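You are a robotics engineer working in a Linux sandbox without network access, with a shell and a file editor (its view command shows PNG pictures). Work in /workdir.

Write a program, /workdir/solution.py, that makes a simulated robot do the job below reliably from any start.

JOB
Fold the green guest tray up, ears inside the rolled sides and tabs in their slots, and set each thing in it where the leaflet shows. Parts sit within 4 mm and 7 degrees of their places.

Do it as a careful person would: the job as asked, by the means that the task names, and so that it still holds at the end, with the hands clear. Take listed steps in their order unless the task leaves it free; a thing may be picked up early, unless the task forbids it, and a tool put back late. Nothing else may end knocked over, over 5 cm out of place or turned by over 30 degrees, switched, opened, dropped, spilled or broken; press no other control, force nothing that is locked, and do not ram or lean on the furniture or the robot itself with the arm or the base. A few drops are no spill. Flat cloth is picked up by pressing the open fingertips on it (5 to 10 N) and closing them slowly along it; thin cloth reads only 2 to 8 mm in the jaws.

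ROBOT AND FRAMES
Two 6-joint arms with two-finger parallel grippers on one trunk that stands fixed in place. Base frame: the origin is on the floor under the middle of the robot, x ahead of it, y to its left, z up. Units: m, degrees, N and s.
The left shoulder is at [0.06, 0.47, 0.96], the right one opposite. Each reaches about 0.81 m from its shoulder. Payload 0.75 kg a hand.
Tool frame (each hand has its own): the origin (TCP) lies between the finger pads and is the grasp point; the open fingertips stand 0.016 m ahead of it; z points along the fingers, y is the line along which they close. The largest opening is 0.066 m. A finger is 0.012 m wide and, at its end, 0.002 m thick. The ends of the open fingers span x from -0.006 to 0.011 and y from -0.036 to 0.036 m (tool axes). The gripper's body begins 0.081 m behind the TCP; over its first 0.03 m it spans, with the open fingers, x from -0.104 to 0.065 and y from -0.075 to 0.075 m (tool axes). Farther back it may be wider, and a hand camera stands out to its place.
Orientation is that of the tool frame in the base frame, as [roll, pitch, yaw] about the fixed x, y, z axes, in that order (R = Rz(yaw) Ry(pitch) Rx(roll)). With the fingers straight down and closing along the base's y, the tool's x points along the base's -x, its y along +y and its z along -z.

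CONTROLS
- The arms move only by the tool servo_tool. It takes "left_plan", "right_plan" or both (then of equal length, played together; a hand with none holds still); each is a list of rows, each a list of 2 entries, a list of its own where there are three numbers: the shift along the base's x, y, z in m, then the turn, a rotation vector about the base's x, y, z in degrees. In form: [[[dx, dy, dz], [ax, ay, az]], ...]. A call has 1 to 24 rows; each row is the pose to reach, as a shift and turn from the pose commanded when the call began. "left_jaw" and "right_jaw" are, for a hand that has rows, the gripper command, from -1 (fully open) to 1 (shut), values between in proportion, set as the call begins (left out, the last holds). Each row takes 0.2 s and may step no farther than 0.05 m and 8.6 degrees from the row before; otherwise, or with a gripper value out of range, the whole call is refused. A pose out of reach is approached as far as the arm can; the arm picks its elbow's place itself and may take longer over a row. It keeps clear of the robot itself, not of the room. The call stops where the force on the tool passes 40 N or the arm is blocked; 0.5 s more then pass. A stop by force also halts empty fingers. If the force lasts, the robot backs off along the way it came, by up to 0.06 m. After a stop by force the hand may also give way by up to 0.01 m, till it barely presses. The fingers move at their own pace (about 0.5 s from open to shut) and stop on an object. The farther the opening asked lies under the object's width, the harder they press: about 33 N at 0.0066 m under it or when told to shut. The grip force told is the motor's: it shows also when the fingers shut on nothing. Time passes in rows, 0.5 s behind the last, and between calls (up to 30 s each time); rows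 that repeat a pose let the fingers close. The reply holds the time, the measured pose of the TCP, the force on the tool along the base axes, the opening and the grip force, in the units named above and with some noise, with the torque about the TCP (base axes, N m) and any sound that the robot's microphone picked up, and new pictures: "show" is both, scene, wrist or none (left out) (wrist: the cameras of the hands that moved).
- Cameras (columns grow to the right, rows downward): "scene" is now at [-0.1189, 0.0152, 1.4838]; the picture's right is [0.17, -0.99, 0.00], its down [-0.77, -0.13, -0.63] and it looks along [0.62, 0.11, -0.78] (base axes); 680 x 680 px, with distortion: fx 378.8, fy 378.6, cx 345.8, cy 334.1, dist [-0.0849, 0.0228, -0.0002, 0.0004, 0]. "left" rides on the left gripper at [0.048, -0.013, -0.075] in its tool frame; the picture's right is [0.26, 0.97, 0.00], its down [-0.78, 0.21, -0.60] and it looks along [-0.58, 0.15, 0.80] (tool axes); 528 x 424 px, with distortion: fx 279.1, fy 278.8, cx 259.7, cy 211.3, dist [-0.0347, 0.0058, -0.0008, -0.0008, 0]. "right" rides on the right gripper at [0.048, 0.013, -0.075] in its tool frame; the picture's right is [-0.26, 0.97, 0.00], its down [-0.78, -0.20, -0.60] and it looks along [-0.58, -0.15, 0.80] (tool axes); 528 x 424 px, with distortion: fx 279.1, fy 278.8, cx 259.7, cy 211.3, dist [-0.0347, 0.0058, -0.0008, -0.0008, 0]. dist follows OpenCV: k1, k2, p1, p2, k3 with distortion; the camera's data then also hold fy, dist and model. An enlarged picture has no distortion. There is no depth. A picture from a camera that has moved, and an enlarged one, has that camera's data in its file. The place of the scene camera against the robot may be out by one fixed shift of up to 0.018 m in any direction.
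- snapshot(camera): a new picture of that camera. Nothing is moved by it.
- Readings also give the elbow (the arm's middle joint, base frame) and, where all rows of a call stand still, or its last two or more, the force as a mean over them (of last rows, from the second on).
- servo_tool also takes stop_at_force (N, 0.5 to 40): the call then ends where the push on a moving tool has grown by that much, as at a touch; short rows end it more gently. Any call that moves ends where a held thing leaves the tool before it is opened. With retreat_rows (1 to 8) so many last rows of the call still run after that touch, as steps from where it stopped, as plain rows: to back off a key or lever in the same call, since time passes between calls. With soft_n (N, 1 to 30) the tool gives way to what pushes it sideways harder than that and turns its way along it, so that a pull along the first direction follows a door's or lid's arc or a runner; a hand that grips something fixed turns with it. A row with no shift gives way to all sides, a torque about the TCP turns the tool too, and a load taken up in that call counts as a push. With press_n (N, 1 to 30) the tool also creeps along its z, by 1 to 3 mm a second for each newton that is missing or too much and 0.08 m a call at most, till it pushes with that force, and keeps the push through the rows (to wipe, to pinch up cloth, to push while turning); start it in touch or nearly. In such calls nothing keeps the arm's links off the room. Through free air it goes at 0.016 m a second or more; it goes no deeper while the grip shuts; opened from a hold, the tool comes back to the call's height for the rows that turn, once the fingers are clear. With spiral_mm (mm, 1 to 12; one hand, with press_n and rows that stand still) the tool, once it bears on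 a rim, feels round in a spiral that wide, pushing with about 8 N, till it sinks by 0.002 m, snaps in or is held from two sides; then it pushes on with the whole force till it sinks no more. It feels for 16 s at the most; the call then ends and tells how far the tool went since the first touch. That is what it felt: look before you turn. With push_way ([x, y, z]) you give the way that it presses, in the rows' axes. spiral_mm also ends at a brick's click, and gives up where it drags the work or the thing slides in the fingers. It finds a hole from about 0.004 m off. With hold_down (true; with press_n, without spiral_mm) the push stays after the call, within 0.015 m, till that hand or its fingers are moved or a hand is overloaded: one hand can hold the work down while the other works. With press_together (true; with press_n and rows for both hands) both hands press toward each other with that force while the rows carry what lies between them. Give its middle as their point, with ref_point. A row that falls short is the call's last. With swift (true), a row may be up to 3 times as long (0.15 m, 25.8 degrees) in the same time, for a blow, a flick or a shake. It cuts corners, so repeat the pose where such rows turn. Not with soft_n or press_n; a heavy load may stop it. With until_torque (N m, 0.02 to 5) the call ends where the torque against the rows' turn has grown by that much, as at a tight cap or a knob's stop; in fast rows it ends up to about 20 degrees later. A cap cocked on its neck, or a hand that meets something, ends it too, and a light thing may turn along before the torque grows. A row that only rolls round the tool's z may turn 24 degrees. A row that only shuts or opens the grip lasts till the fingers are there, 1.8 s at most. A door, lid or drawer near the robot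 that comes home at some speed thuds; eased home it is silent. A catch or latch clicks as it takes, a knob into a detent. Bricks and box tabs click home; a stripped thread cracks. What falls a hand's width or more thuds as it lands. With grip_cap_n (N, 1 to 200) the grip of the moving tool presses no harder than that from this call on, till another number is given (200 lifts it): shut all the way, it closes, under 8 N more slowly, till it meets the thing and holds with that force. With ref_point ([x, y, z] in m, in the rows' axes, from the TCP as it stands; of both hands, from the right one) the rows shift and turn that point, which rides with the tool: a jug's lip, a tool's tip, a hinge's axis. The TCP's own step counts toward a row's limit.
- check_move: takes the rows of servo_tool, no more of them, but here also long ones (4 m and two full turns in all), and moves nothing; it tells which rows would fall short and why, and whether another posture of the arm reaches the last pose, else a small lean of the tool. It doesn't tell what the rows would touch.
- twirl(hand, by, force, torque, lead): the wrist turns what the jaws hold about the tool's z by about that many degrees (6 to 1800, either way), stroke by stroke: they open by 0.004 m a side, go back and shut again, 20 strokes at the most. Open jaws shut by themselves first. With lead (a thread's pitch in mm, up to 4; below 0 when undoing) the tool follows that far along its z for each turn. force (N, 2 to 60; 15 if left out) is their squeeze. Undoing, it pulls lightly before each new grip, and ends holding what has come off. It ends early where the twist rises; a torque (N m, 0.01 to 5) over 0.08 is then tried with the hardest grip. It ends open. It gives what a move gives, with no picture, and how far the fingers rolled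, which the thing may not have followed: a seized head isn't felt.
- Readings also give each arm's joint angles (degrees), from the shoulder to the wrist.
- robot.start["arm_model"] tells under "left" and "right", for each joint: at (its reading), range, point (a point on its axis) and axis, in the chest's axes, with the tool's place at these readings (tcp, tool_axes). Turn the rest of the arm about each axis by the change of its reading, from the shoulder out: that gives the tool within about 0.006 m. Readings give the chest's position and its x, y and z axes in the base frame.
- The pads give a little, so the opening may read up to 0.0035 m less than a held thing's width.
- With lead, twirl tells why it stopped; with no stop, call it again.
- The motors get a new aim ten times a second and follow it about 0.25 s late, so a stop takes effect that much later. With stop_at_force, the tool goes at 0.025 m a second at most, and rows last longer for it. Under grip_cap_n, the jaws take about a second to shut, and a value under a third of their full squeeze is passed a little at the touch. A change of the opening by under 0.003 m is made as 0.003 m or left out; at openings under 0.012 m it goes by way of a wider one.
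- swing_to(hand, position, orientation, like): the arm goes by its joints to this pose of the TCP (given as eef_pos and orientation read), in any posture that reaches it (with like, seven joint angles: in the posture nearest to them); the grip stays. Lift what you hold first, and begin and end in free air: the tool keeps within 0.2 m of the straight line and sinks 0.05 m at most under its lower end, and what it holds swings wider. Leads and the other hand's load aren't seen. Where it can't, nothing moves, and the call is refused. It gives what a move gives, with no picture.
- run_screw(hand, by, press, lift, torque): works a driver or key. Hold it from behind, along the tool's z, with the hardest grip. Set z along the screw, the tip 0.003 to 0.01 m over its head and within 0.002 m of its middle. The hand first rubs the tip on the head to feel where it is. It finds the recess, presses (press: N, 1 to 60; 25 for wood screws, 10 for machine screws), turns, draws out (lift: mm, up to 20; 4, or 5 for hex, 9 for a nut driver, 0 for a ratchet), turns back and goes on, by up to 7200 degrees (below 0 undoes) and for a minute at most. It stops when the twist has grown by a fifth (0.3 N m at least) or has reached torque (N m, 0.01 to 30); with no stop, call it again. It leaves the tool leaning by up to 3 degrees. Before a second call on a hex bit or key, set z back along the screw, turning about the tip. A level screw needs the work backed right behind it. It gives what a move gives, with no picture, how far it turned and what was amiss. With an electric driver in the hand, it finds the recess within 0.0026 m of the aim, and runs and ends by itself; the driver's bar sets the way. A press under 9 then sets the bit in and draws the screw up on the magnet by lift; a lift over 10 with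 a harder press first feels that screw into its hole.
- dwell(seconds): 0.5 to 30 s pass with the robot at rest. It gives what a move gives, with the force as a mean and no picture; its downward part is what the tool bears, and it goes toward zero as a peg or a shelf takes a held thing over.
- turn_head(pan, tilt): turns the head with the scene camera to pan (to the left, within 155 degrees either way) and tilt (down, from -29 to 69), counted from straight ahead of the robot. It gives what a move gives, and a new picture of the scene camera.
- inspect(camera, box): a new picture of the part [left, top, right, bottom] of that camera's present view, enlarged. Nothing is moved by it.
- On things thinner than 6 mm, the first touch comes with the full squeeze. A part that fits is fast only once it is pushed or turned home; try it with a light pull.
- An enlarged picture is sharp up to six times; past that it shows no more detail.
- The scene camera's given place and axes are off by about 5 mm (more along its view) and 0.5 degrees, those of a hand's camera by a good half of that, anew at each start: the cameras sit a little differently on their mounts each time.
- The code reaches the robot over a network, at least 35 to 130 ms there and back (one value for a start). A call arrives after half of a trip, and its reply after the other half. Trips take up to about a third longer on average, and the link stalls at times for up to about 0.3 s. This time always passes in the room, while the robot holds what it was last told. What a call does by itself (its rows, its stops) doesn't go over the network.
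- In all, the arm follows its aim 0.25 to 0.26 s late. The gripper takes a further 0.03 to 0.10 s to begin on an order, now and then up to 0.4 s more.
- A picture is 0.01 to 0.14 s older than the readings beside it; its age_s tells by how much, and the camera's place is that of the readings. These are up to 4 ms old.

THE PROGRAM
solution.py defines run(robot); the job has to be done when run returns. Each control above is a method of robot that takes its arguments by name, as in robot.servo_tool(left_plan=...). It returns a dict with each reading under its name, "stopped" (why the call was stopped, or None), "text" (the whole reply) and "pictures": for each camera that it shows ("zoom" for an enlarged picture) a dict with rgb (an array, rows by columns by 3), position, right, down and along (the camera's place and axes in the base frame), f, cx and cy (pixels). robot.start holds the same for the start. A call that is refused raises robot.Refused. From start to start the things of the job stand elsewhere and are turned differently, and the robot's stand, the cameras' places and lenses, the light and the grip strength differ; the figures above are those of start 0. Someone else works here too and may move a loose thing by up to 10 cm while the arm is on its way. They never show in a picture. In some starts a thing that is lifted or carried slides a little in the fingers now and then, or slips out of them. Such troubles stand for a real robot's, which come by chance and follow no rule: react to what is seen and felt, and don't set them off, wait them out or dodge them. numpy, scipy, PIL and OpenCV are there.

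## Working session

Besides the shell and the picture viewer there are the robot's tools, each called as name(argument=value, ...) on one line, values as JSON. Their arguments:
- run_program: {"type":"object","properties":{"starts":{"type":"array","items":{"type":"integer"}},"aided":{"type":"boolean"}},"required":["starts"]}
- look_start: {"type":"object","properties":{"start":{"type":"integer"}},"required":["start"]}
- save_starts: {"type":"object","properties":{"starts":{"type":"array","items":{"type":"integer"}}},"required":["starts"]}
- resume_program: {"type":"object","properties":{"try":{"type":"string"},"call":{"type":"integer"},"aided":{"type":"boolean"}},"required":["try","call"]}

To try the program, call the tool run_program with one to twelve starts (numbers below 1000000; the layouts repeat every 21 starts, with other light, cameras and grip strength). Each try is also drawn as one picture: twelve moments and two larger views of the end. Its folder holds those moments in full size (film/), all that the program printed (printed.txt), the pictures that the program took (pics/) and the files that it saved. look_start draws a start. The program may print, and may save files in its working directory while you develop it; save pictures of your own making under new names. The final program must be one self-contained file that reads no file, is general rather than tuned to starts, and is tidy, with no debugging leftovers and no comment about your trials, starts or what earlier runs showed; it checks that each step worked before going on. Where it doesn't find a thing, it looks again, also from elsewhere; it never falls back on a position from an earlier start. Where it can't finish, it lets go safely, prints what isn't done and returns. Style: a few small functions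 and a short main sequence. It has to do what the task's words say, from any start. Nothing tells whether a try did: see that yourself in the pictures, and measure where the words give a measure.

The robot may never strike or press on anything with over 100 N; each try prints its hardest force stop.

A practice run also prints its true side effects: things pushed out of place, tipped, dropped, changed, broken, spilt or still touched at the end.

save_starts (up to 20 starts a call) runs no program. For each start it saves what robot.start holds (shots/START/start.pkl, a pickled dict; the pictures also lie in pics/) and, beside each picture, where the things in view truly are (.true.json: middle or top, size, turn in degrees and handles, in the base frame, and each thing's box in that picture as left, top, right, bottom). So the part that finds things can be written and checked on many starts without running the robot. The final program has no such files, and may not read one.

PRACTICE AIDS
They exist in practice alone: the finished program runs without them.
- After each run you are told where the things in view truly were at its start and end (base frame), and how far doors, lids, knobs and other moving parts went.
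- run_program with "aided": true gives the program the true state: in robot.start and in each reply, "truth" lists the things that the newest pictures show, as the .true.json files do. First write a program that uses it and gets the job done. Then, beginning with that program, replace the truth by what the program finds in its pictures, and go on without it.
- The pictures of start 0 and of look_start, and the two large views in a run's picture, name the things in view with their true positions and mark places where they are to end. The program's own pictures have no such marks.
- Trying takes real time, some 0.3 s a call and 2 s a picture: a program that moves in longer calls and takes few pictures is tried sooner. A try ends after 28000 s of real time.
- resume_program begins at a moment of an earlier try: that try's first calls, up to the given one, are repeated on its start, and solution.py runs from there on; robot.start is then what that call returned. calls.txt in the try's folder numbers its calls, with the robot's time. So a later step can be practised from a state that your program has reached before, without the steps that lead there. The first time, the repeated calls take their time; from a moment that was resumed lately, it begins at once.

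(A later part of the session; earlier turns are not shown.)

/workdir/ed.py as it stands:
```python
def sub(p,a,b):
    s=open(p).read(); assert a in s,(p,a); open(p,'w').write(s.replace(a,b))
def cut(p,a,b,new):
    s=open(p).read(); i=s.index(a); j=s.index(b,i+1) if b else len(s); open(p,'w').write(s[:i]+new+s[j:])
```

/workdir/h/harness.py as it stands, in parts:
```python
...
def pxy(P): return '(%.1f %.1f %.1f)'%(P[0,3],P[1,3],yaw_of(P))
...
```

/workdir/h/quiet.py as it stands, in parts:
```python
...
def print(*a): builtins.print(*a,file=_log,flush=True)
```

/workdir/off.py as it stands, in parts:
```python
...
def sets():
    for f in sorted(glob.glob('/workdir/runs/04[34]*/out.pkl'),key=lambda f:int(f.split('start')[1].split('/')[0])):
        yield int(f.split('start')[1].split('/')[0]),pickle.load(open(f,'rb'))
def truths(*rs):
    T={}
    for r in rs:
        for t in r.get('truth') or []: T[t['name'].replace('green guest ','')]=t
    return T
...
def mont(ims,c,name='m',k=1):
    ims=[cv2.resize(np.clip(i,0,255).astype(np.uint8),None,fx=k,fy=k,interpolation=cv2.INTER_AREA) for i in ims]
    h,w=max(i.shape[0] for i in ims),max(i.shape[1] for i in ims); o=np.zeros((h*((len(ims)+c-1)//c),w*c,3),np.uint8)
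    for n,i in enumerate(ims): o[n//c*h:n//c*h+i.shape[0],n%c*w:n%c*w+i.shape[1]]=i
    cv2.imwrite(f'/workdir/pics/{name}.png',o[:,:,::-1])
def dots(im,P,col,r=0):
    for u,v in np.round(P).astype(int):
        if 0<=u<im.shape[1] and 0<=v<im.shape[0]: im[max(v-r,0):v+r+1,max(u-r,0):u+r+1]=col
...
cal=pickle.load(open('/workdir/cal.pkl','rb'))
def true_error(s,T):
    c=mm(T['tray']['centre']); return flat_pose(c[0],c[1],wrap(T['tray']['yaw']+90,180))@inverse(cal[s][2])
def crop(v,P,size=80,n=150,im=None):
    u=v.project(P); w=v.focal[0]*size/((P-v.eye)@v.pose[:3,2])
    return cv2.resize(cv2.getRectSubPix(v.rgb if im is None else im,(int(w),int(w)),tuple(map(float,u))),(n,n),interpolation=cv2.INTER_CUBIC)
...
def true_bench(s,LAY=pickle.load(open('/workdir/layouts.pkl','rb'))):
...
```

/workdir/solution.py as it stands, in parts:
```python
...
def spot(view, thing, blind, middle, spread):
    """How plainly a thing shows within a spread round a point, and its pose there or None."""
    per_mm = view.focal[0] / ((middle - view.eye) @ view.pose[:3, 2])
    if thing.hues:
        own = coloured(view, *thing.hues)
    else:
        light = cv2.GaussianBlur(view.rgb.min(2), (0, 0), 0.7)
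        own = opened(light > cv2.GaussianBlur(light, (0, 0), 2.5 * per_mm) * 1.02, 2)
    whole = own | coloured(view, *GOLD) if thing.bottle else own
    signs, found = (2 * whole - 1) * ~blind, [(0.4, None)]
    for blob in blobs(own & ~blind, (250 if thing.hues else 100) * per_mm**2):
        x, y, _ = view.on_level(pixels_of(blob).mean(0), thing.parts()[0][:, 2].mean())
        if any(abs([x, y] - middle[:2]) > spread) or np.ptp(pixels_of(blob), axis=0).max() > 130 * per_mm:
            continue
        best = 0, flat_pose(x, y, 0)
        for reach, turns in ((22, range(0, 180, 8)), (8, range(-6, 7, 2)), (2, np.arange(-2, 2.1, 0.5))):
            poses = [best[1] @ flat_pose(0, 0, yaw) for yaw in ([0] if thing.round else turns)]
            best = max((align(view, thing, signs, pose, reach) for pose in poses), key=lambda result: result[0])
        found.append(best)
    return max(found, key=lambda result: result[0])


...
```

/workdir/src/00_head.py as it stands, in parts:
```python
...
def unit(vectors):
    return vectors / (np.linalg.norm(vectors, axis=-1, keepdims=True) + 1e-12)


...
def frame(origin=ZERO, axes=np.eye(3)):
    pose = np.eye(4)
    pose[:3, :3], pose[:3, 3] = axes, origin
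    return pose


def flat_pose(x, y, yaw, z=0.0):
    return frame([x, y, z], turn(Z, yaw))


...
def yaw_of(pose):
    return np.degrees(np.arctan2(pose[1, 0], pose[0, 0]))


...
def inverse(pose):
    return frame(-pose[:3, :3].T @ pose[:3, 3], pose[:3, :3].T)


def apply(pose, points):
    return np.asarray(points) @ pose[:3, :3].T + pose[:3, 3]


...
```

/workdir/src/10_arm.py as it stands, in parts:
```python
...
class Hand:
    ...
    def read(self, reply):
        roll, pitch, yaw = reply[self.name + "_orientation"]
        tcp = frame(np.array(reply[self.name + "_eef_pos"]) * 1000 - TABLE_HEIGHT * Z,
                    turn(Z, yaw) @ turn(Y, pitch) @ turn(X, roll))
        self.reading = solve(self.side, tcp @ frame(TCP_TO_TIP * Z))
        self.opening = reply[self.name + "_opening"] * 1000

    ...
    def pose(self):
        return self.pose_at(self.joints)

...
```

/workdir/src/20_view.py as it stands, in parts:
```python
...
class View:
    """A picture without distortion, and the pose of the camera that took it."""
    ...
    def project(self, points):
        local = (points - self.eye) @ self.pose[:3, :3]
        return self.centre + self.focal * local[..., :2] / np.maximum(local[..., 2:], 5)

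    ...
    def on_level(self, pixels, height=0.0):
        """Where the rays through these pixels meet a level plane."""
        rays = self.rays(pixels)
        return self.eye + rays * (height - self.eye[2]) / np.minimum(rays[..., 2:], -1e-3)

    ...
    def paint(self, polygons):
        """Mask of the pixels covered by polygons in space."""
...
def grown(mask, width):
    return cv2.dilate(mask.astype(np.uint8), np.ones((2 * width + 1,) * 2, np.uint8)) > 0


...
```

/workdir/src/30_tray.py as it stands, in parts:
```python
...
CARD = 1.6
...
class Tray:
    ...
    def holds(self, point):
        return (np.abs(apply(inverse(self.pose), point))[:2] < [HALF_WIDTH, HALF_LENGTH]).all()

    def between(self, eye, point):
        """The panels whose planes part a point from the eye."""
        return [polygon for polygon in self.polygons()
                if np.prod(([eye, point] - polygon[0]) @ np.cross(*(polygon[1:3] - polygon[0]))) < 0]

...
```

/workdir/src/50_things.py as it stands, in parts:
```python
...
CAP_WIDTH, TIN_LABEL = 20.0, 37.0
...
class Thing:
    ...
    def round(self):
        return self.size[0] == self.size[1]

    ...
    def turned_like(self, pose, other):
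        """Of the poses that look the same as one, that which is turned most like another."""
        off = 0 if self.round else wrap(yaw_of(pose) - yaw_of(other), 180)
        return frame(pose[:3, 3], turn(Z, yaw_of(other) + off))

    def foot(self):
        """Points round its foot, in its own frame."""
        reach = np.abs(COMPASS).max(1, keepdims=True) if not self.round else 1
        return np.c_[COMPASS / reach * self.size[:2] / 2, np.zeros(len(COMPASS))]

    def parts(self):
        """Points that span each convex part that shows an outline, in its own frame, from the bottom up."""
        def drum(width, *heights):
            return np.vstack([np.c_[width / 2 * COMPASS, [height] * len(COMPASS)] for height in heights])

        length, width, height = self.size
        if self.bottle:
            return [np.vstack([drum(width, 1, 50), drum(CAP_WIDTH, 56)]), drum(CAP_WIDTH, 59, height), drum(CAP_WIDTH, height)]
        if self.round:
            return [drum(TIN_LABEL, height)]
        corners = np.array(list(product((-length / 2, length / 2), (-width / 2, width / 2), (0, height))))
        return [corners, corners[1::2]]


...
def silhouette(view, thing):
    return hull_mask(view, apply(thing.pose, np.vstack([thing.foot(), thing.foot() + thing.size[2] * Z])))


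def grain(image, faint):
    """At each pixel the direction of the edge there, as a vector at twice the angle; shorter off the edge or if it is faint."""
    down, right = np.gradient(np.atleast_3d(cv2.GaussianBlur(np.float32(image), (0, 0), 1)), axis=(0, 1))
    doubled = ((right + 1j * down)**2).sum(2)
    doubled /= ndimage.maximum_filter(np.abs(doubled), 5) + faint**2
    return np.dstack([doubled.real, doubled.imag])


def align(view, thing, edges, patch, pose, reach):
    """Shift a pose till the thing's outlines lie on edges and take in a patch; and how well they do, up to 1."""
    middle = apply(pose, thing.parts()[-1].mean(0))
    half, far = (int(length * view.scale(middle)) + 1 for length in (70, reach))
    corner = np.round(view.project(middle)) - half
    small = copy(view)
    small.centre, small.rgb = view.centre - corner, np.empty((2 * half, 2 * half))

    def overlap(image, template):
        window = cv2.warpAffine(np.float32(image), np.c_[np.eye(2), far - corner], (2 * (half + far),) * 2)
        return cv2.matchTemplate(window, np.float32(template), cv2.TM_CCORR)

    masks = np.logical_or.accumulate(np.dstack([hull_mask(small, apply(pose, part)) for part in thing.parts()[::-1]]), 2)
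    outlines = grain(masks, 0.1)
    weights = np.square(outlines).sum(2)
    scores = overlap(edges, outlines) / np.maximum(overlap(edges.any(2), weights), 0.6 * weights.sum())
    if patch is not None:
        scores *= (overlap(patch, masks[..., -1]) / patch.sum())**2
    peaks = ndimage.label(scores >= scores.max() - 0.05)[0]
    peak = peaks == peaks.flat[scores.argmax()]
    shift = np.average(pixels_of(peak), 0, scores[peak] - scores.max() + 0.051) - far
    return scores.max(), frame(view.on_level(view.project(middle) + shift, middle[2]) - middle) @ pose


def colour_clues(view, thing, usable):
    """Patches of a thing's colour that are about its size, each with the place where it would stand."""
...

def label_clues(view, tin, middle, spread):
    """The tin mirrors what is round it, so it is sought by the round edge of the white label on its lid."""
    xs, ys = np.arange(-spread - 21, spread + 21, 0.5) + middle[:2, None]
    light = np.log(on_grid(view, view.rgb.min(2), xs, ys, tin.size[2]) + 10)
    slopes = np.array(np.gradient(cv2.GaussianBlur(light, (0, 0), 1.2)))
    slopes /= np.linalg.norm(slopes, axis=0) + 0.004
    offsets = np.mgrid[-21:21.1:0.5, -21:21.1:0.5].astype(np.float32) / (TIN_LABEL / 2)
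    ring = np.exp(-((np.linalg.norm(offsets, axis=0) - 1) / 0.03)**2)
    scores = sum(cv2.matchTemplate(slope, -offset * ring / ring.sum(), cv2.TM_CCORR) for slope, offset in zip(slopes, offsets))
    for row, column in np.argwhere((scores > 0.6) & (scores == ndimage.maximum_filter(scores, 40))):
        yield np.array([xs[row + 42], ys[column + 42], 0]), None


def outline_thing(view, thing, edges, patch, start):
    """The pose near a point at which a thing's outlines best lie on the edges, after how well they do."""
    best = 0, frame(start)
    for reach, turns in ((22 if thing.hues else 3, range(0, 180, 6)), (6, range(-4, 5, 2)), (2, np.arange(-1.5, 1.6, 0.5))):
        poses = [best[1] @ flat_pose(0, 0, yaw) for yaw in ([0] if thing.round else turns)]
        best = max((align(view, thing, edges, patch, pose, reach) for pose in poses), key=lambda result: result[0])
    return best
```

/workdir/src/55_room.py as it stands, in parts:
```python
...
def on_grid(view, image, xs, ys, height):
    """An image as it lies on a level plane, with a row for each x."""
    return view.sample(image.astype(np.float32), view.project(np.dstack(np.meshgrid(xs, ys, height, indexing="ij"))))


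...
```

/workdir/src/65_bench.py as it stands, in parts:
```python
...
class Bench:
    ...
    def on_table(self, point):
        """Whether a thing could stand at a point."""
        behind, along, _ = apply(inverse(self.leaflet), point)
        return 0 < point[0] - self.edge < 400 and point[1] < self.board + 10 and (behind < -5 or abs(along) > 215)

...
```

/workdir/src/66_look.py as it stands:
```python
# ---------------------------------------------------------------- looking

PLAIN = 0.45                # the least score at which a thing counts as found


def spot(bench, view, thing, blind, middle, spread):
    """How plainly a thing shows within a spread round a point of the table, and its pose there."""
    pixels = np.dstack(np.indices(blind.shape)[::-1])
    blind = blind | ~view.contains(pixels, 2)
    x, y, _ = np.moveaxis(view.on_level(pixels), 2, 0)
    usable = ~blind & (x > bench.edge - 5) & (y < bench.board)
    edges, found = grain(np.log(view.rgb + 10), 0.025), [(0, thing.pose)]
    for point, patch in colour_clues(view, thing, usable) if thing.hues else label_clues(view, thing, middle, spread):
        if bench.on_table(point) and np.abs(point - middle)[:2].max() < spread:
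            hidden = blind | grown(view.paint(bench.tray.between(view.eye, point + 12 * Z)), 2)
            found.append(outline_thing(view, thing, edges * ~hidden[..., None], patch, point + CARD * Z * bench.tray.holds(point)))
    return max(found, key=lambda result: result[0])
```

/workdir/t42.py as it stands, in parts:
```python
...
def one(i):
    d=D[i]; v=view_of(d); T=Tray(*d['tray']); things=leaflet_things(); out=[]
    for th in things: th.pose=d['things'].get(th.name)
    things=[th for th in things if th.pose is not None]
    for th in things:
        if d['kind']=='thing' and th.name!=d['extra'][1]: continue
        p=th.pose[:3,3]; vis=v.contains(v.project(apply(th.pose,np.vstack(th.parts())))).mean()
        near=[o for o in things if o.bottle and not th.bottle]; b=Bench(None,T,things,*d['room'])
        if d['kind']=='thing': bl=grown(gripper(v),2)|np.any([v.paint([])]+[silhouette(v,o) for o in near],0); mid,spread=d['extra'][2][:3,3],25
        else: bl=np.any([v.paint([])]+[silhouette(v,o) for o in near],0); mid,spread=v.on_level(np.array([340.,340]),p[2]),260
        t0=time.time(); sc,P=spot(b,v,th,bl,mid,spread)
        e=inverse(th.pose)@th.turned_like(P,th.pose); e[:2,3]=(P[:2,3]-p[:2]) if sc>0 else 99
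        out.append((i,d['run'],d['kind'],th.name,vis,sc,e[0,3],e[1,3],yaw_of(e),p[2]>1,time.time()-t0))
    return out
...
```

```bash
cd /workdir && cat > e1.py <<'EOF'
from ed import *
p='src/50_things.py'
cut(p,'def label_clues','def outline_thing','''def fit_label(view, tin, blind, middle, spread):
    """Scores and poses for the tin near a point. It mirrors what is round it, but the white label on its lid shows."""
    xs, ys = np.arange(-spread - 21, spread + 21, 0.5) + middle[:2, None]
    light, hidden = (on_grid(view, image, xs, ys, middle[2] + tin.size[2]) for image in (view.rgb.min(2), blind))
    slopes = np.array(np.gradient(cv2.GaussianBlur(np.log(light + 10), (0, 0), 1.2)))
    slopes *= (hidden == 0) / (np.linalg.norm(slopes, axis=0) + 0.004)
    offsets = np.mgrid[-21:21.1:0.5, -21:21.1:0.5].astype(np.float32) / (TIN_LABEL / 2)
    ring = np.exp(-((np.linalg.norm(offsets, axis=0) - 1) / 0.03)**2)
    scores = sum(cv2.matchTemplate(slope, -offset * ring, cv2.TM_CCORR) for slope, offset in zip(slopes, offsets))
    scores /= np.maximum(cv2.matchTemplate(np.float32(hidden == 0), ring, cv2.TM_CCORR), 0.6 * ring.sum())
    return [(scores[row, column]**2.5, flat_pose(xs[row + 42], ys[column + 42], 0, middle[2]))
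            for row, column in np.argwhere((scores > 0.6) & (scores == ndimage.maximum_filter(scores, 40)))]


''')
cut(p,'def outline_thing',None,'''def fit_outline(view, thing, blind, patch, middle):
    """Score and pose for a coloured thing near a point."""
    edges, best = grain(np.log(view.rgb + 10), 0.025) * ~blind[..., None], (0, frame(middle))
    for reach, turns in ((22, range(0, 180, 6)), (6, range(-4, 5, 2)), (2, np.arange(-1.5, 1.6, 0.5))):
        poses = [best[1] @ flat_pose(0, 0, yaw) for yaw in ([0] if thing.round else turns)]
        best = max((align(view, thing, edges, patch, pose, reach) for pose in poses), key=lambda result: result[0])
    return best


''')
sub(p,'''    scores = overlap(edges, outlines) / np.maximum(overlap(edges.any(2), weights), 0.6 * weights.sum())
    if patch is not None:
        scores *= (overlap(patch, masks[..., -1]) / patch.sum())**2
''','''    scores = overlap(edges, outlines) / np.maximum(overlap(edges.any(2), weights), 0.6 * weights.sum())
    scores *= (overlap(patch, masks[..., -1]) / patch.sum())**2
''')
sub(p,'''        if self.round:
            return [drum(TIN_LABEL, height)]
''','')
sub(p,"Points that span each convex part that shows an outline,","Points that span each convex part of a bottle or a box,")
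p='src/66_look.py'
cut(p,'    x, y, _ = np.move',None,'''    if thing.hues:
        x, y, _ = np.moveaxis(view.on_level(pixels), 2, 0)
        clues = colour_clues(view, thing, ~blind & (x > bench.edge - 5) & (y < bench.board))
    else:
        clues = [(pose[:3, 3], None) for _, pose in fit_label(view, thing, blind, middle * [1, 1, 0], spread)]
    found = [(0, thing.pose)]
    for point, patch in clues:
        if bench.on_table(point) and np.abs(point - middle)[:2].max() < spread:
            hidden = blind | grown(view.paint(bench.tray.between(view.eye, point + 12 * Z)), 2)
            point = point + CARD * Z * bench.tray.holds(point)
            found += [fit_outline(view, thing, hidden, patch, point)] if thing.hues else fit_label(view, thing, hidden, point, 5)
    return max(found, key=lambda result: result[0])
''')
sub('t42.py',"np.vstack(th.parts())","np.vstack([th.foot(),th.foot()+th.size[2]*Z])")
EOF
python3 e1.py && python3 t42.py | grep tin
cat > t44.py <<'EOF'
exec(open('dv.py').read())
S=list(sets())
def one(k):
    s,d=S[k]; T=truths(d['start'],d['scene'],*d['zooms']); E=true_error(s,T); b=true_bench(s); out=[]
    views=[View(d['zooms'][i]['pictures']['zoom'],E@cal[s][0]) for i in (2,3)]
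    blinds=[v.paint([]) for v in views]; o='%2d '%s
    for th in sorted(b.things,key=lambda t:not t.bottle):
        R=[spot(b,v,th,bl,v.on_level(v.centre*0+340),260) for v,bl in zip(views,blinds)]
        sc,P=max(R,key=lambda r:r[0]); e=inverse(th.pose)@th.turned_like(P,th.pose)
        o+='| %s %.2f/%.2f %4.1f %4.1f %4.1f '%(th.name.split()[-1][:4],sc,min(r[0] for r in R),*(P-th.pose)[:2,3],yaw_of(e))
        if th.bottle: blinds=[bl|silhouette(v,th) for v,bl in zip(views,blinds)]
    return o
from multiprocessing import Pool
with Pool(2) as p: print('\n'.join(p.map(one,range(len(S)))))
EOF
python3 t44.py
```

```text
tile lip balm tin 26 score [0.77 0.78 0.81] err [ 0.11 -0.    0.  ] [1.33 0.93 0.  ] false 0.33634984493255615 t 0.5
close lip balm tin 24 score [0.78 0.79 0.84] err [ 0.23 -0.13  0.  ] [1.58 0.91 0.  ] false  t 0.5
thing lip balm tin 3 score [0.47 0.5  0.59] err [-1.5  1.5 -0. ] [3. 3. 0.] false  t 0.0
(44, '065_start11', 'thing', 'lip balm tin') [ 1.    0.72 -1.5   3.   -0.    0.    0.05]
(60, '065_start13', 'thing', 'lip balm tin') [ 1.    0.59 -3.    1.5  -0.    0.    0.04]
 0 | loti 0.49/0.00  0.7  1.0 -0.0 | mout 0.54/0.00 -0.9  0.9 -0.0 | tin 0.82/0.31  0.1 -0.4 -0.0 | box 0.60/0.00 -1.4  0.5 -0.5 | soap 0.72/0.00 -1.0 -0.2 -1.5 
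 1 | loti 0.51/0.00  1.4 -1.0 -0.0 | mout 0.59/0.00 -2.6  0.1 -0.0 | tin 0.34/0.00 -52.9 -12.6 -0.0 | box 0.53/0.00 -2.2  1.3  1.0 | soap 0.71/0.00  1.3  0.3  0.0 
 6 | loti 0.66/0.00  0.8 -0.9  0.0 | mout 0.66/0.00 -1.3  0.6  0.0 | tin 0.77/0.31  1.3  0.6 -0.0 | box 0.69/0.00 -1.0  1.1 -1.0 | soap 0.66/0.00  0.5 -0.4 -1.5 
 7 | loti 0.60/0.00 -0.5 -1.2 -0.0 | mout 0.61/0.00 -1.1  0.1 -0.0 | tin 0.81/0.00 -0.4 -0.5 -0.0 | box 0.66/0.00 -1.1  1.0  1.0 | soap 0.77/0.00 -0.6 -1.2 -1.0 
10 | loti 0.58/0.00 -0.3  0.8  0.0 | mout 0.57/0.00 -0.5  1.2 -0.0 | tin 0.83/0.00 -0.4  0.5  0.0 | box 0.65/0.00  0.2  0.2  0.5 | soap 0.79/0.00 -0.0  1.4 -0.5 
11 | loti 0.56/0.00 -0.7  1.3 -0.0 | mout 0.60/0.00  0.5  1.1  0.0 | tin 0.81/0.00 -0.9  0.9  0.0 | box 0.60/0.00 -0.1  0.9  0.5 | soap 0.74/0.00 -1.8 -0.1 -0.0 
12 | loti 0.55/0.00 -0.3 -0.7 -0.0 | mout 0.57/0.00 -0.8  0.4 -0.0 | tin 0.80/0.00  0.8 -0.2 -0.0 | box 0.58/0.00 -1.3  1.0 -0.0 | soap 0.76/0.00 -0.0  0.2  0.5 
13 | loti 0.55/0.00 -0.7 -0.3 -0.0 | mout 0.62/0.00  0.8  0.2  0.0 | tin 0.79/0.00 -1.2 -0.4 -0.0 | box 0.70/0.00  0.2  0.9 -2.0 | soap 0.79/0.00 -1.0 -1.3  1.0 
15 | loti 0.52/0.00 -2.8 -1.1  0.0 | mout 0.54/0.00  1.4  1.2  0.0 | tin 0.86/0.00 -1.2  0.1  0.0 | box 0.59/0.00  0.9 -0.4  0.0 | soap 0.70/0.00 -1.9 -1.8  1.0 
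18 | loti 0.56/0.00  0.2 -0.5 -0.0 | mout 0.62/0.00 -2.5  0.9  0.0 | tin 0.88/0.00  1.4 -0.5 -0.0 | box 0.72/0.00 -3.1 -0.1 -0.5 | soap 0.82/0.00 -0.1 -0.8  0.0 
19 | loti 0.58/0.00 -3.2  0.8  0.0 | mout 0.52/0.00  0.6  2.1 -0.0 | tin 0.79/0.00 -3.1  0.0  0.0 | box 0.66/0.00  0.5  1.2  1.0 | soap 0.70/0.00 -3.1 -1.3  1.0 
```

```bash
cd /workdir && cat > t45.py <<'EOF'
exec(open('dv.py').read())
S=dict(sets()); ims=[]
for s in (1,0):
    d=S[s]; T=truths(d['start'],d['scene'],*d['zooms']); E=true_error(s,T); b=true_bench(s)
    for i in (2,3):
        v=View(d['zooms'][i]['pictures']['zoom'],E@cal[s][0]); im=v.rgb.copy()
        for th in b.things: dots(im,v.project(apply(th.pose,th.foot())),(255,0,255))
        ims.append(im)
    print(b.edge,b.board,pxy(b.leaflet) if 0 else b.leaflet[:2,3],[(t.name,t.pose[:2,3]) for t in b.things])
mont(ims,4,k=0.7)
EOF
python3 t45.py
```

```text
350.0 425.0 [626.03 117.01] [('lip balm tin', array([487., 361.])), ('hand lotion', array([577., 352.])), ('mouthwash', array([ 588., -129.])), ('cotton pad box', array([ 467., -155.])), ('guest soap', array([398., 375.]))]
350.0 375.0 [627.03  84.99] [('lip balm tin', array([567., 317.])), ('hand lotion', array([691., 339.])), ('mouthwash', array([ 408., -202.])), ('cotton pad box', array([ 506., -201.])), ('guest soap', array([435., 325.]))]
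```

View /workdir/pics/m.png

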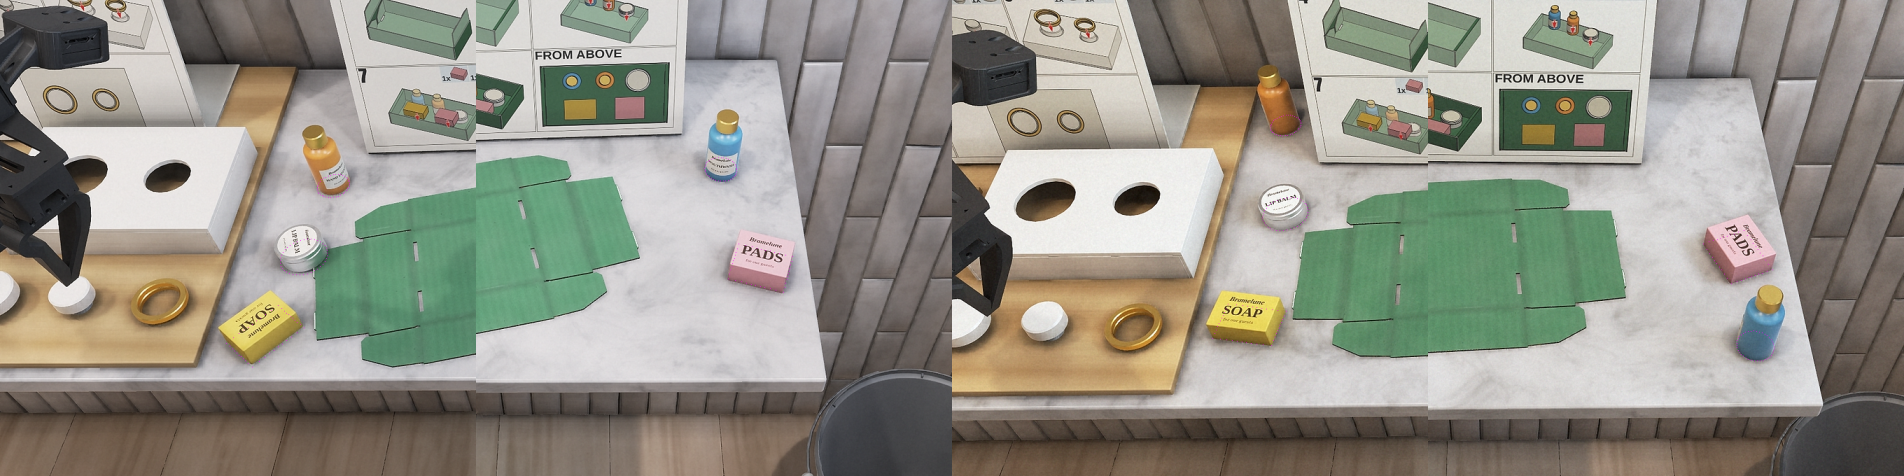

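```bash
cd /workdir && cat > t45.py <<'EOF'
exec(open('dv.py').read())
S=dict(sets()); ims=[]
s=1
d=S[s]; T=truths(d['start'],d['scene'],*d['zooms']); E=true_error(s,T); b=true_bench(s); th=b.things[0]
v=View(d['zooms'][2]['pictures']['zoom'],E@cal[s][0])
print([(round(a,2),p[:2,3]) for a,p in fit_label(v,th,v.paint([]),th.pose[:3,3],80)],th.pose[:3,3],T['lip balm tin'],T['tray']['centre'],T['tray']['yaw'],b.tray.pose[:2,3])
print(truths(d['start']).get('lip balm tin'),truths(d['start'])['tray'])
mont([crop(v,th.pose[:3,3],140,500),crop(View(d['start']['pictures']['scene']),th.pose[:3,3],200,500)],2)
EOF
python3 t45.py
```

```text
[(np.float32(0.35), array([434. , 348.5])), (np.float32(0.28), array([489.5, 361.5]))] [487. 361.   0.] {'name': 'lip balm tin', 'centre': [0.487, 0.361, 0.751], 'size': [0.043, 0.043, 0.02], 'yaw': -159.0, 'tilt': 4, 'foot_top_z': [0.739, 0.763]} [0.485, 0.152, 0.741] -77.0 [485. 152.]
{'name': 'lip balm tin', 'centre': [0.487, 0.361, 0.751], 'size': [0.043, 0.043, 0.02], 'yaw': -159.0, 'tilt': 4, 'foot_top_z': [0.739, 0.763]} {'name': 'green guest tray', 'centre': [0.485, 0.152, 0.741], 'size': [0.211, 0.112, 0.002], 'yaw': -77.0, 'tilt': 0, 'foot_top_z': [0.74, 0.742]}
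```

View /workdir/pics/m.png

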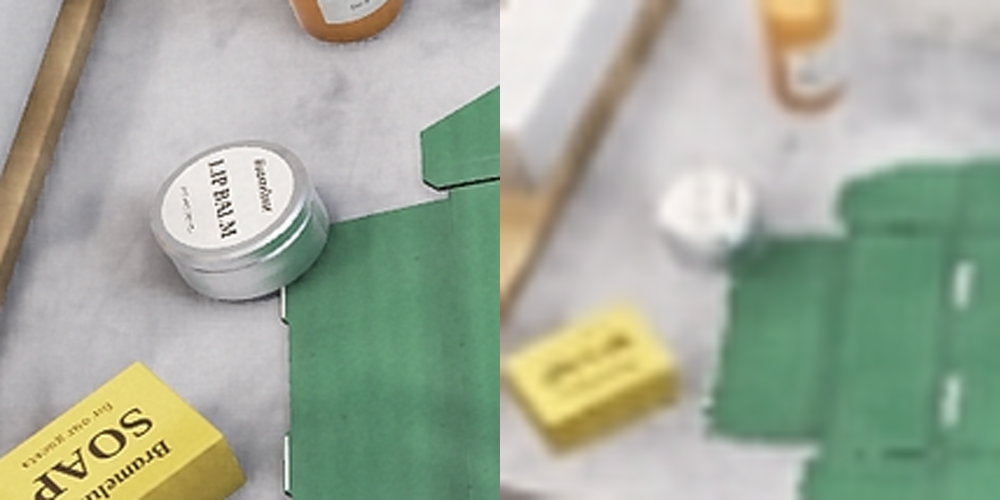

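```bash
cd /workdir && cat > e1.py <<'EOF'
from ed import *
p='src/50_things.py'
cut(p,"    offsets = np.mgrid[-21","    return [(scores[row",'''    across, scores = np.mgrid[-21:21.1:0.5, -21:21.1:0.5].astype(np.float32) / (TIN_LABEL / 2), 0
    for tilt in (0, *across * 0.05, *across * -0.05):
        offsets = across + np.float32(unit(middle - view.eye)[:2, None, None] * 1.6 * tilt)
        ring = np.exp(-((np.linalg.norm(offsets, axis=0) - 1) / 0.03)**2)
        inward = sum(cv2.matchTemplate(slope, -offset * ring, cv2.TM_CCORR) for slope, offset in zip(slopes, offsets))
        seen = cv2.matchTemplate(np.float32(hidden == 0), ring, cv2.TM_CCORR)
        scores = np.maximum(scores, inward / np.maximum(seen, 0.6 * ring.sum()))
''')
sub('t44.py',"key=lambda t:not t.bottle","key=lambda t:-t.size[2]")
sub('t44.py',"if th.bottle: blinds","blinds")
sub('t42.py',"if o.bottle and not th.bottle","if o.size[2]>th.size[2]")
EOF
python3 e1.py && python3 t42.py | grep -v "^(" && python3 t44.py
```

```text
tile lip balm tin 26 score [0.78 0.81 0.86] err [ 0.49 -0.08  0.  ] [1.66 0.93 0.  ] false 0.34017106890678406 t 0.8
tile hand lotion 27 score [0.54 0.56 0.61] err [-0.51 -0.15  0.  ] [1.19 1.39 0.  ] false 0.0 t 0.3
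tile mouthwash 24 score [0.58 0.6  0.65] err [-0.59  0.15  0.  ] [1.65 0.97 0.  ] false 0.0 t 0.3
tile cotton pad box 23 score [0.57 0.61 0.66] err [-0.99  0.45 -0.27] [2.55 1.64 1.52] false 0.31423479318618774 t 1.1
tile guest soap 24 score [0.65 0.71 0.73] err [-0.56 -0.45  0.52] [1.9  1.07 1.92] false 0.26886001229286194 t 1.1
close lip balm tin 24 score [0.82 0.82 0.87] err [ 1.15 -0.25  0.  ] [2.08 1.21 0.  ] false  t 0.8
close hand lotion 18 score [0.63 0.65 0.66] err [-0.45 -0.06  0.  ] [0.84 0.5  0.  ] false 0.0 t 0.3
close mouthwash 14 score [0.63 0.64 0.67] err [-0.57 -0.2   0.  ] [1.08 0.76 0.  ] false 0.0 t 0.3
close cotton pad box 9 score [0.63 0.64 0.66] err [-1.13  0.2  -0.26] [1.66 0.69 1.2 ] false 0.3166949450969696 t 1.4
close guest soap 4 score [0.62 0.62 0.63] err [-0.95  0.03 -0.17] [1.62 0.21 0.75] false 0.28845444321632385 t 0.9
thing lip balm tin 3 score [0.5  0.53 0.64] err [-1.5   1.67 -0.  ] [3.  3.5 0. ] false  t 0.1
thing hand lotion 8 score [0.48 0.49 0.63] err [-0.22 -0.19  0.  ] [3.25 1.95 0.  ] false  t 0.2
thing mouthwash 9 score [0.62 0.64 0.76] err [-0.27 -0.24  0.  ] [1.89 1.32 0.  ] false  t 0.2
thing cotton pad box 6 score [0.51 0.55 0.66] err [-0.67 -0.32  0.14] [1.84 1.17 1.42] false  t 1.4
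thing guest soap 8 score [0.79 0.79 0.86] err [ 0.69  0.44 -0.26] [2.03 0.91 1.75] false  t 1.3
 0 | loti 0.49/0.00  0.7  1.0 -0.0 | mout 0.54/0.00 -0.9  0.9 -0.0 | box 0.60/0.00 -1.4  0.5 -0.5 | soap 0.72/0.00 -1.0 -0.2 -1.5 | tin 0.88/0.31  0.1 -0.4 -0.0 
 1 | loti 0.51/0.00  1.4 -1.0 -0.0 | mout 0.59/0.00 -2.6  0.1 -0.0 | box 0.53/0.00 -2.2  1.3  1.0 | soap 0.71/0.00  1.3  0.3  0.0 | tin 0.72/0.00  2.1  0.9 -0.0 
 6 | loti 0.66/0.00  0.8 -0.9  0.0 | mout 0.66/0.00 -1.3  0.6  0.0 | box 0.69/0.00 -1.0  1.1 -1.0 | soap 0.66/0.00  0.5 -0.4 -1.5 | tin 0.78/0.31  1.3  0.1 -0.0 
 7 | loti 0.60/0.00 -0.5 -1.2 -0.0 | mout 0.61/0.00 -1.1  0.1 -0.0 | box 0.66/0.00 -1.1  1.0  1.0 | soap 0.77/0.00 -0.6 -1.2 -1.0 | tin 0.86/0.00 -0.4 -0.5 -0.0 
10 | loti 0.58/0.00 -0.3  0.8  0.0 | mout 0.57/0.00 -0.5  1.2 -0.0 | box 0.65/0.00  0.2  0.2  0.5 | soap 0.79/0.00 -0.0  1.4 -0.5 | tin 0.87/0.00 -0.4  0.5  0.0 
11 | loti 0.56/0.00 -0.7  1.3 -0.0 | mout 0.60/0.00  0.5  1.1  0.0 | box 0.60/0.00 -0.1  0.9  0.5 | soap 0.74/0.00 -1.8 -0.1 -0.0 | tin 0.85/0.00 -0.9  0.9  0.0 
12 | loti 0.55/0.00 -0.3 -0.7 -0.0 | mout 0.57/0.00 -0.8  0.4 -0.0 | box 0.58/0.00 -1.3  1.0 -0.0 | soap 0.76/0.00 -0.0  0.2  0.5 | tin 0.87/0.00  0.8 -0.2 -0.0 
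13 | loti 0.55/0.00 -0.7 -0.3 -0.0 | mout 0.62/0.00  0.8  0.2  0.0 | box 0.70/0.00  0.2  0.9 -2.0 | soap 0.79/0.00 -1.0 -1.3  1.0 | tin 0.84/0.28 -1.2 -0.4 -0.0 
15 | loti 0.52/0.00 -2.8 -1.1  0.0 | mout 0.54/0.00  1.4  1.2  0.0 | box 0.59/0.00  0.9 -0.4  0.0 | soap 0.70/0.00 -1.9 -1.8  1.0 | tin 0.90/0.00 -1.7  0.1  0.0 
18 | loti 0.56/0.00  0.2 -0.5 -0.0 | mout 0.62/0.00 -2.5  0.9  0.0 | box 0.72/0.00 -3.1 -0.1 -0.5 | soap 0.82/0.00 -0.1 -0.8  0.0 | tin 0.91/0.00  1.4 -0.5 -0.0 
19 | loti 0.58/0.00 -3.2  0.8  0.0 | mout 0.52/0.00  0.6  2.1 -0.0 | box 0.66/0.00  0.5  1.2  1.0 | soap 0.70/0.00 -3.1 -1.3  1.0 | tin 0.83/0.00 -3.1  0.0  0.0 
```

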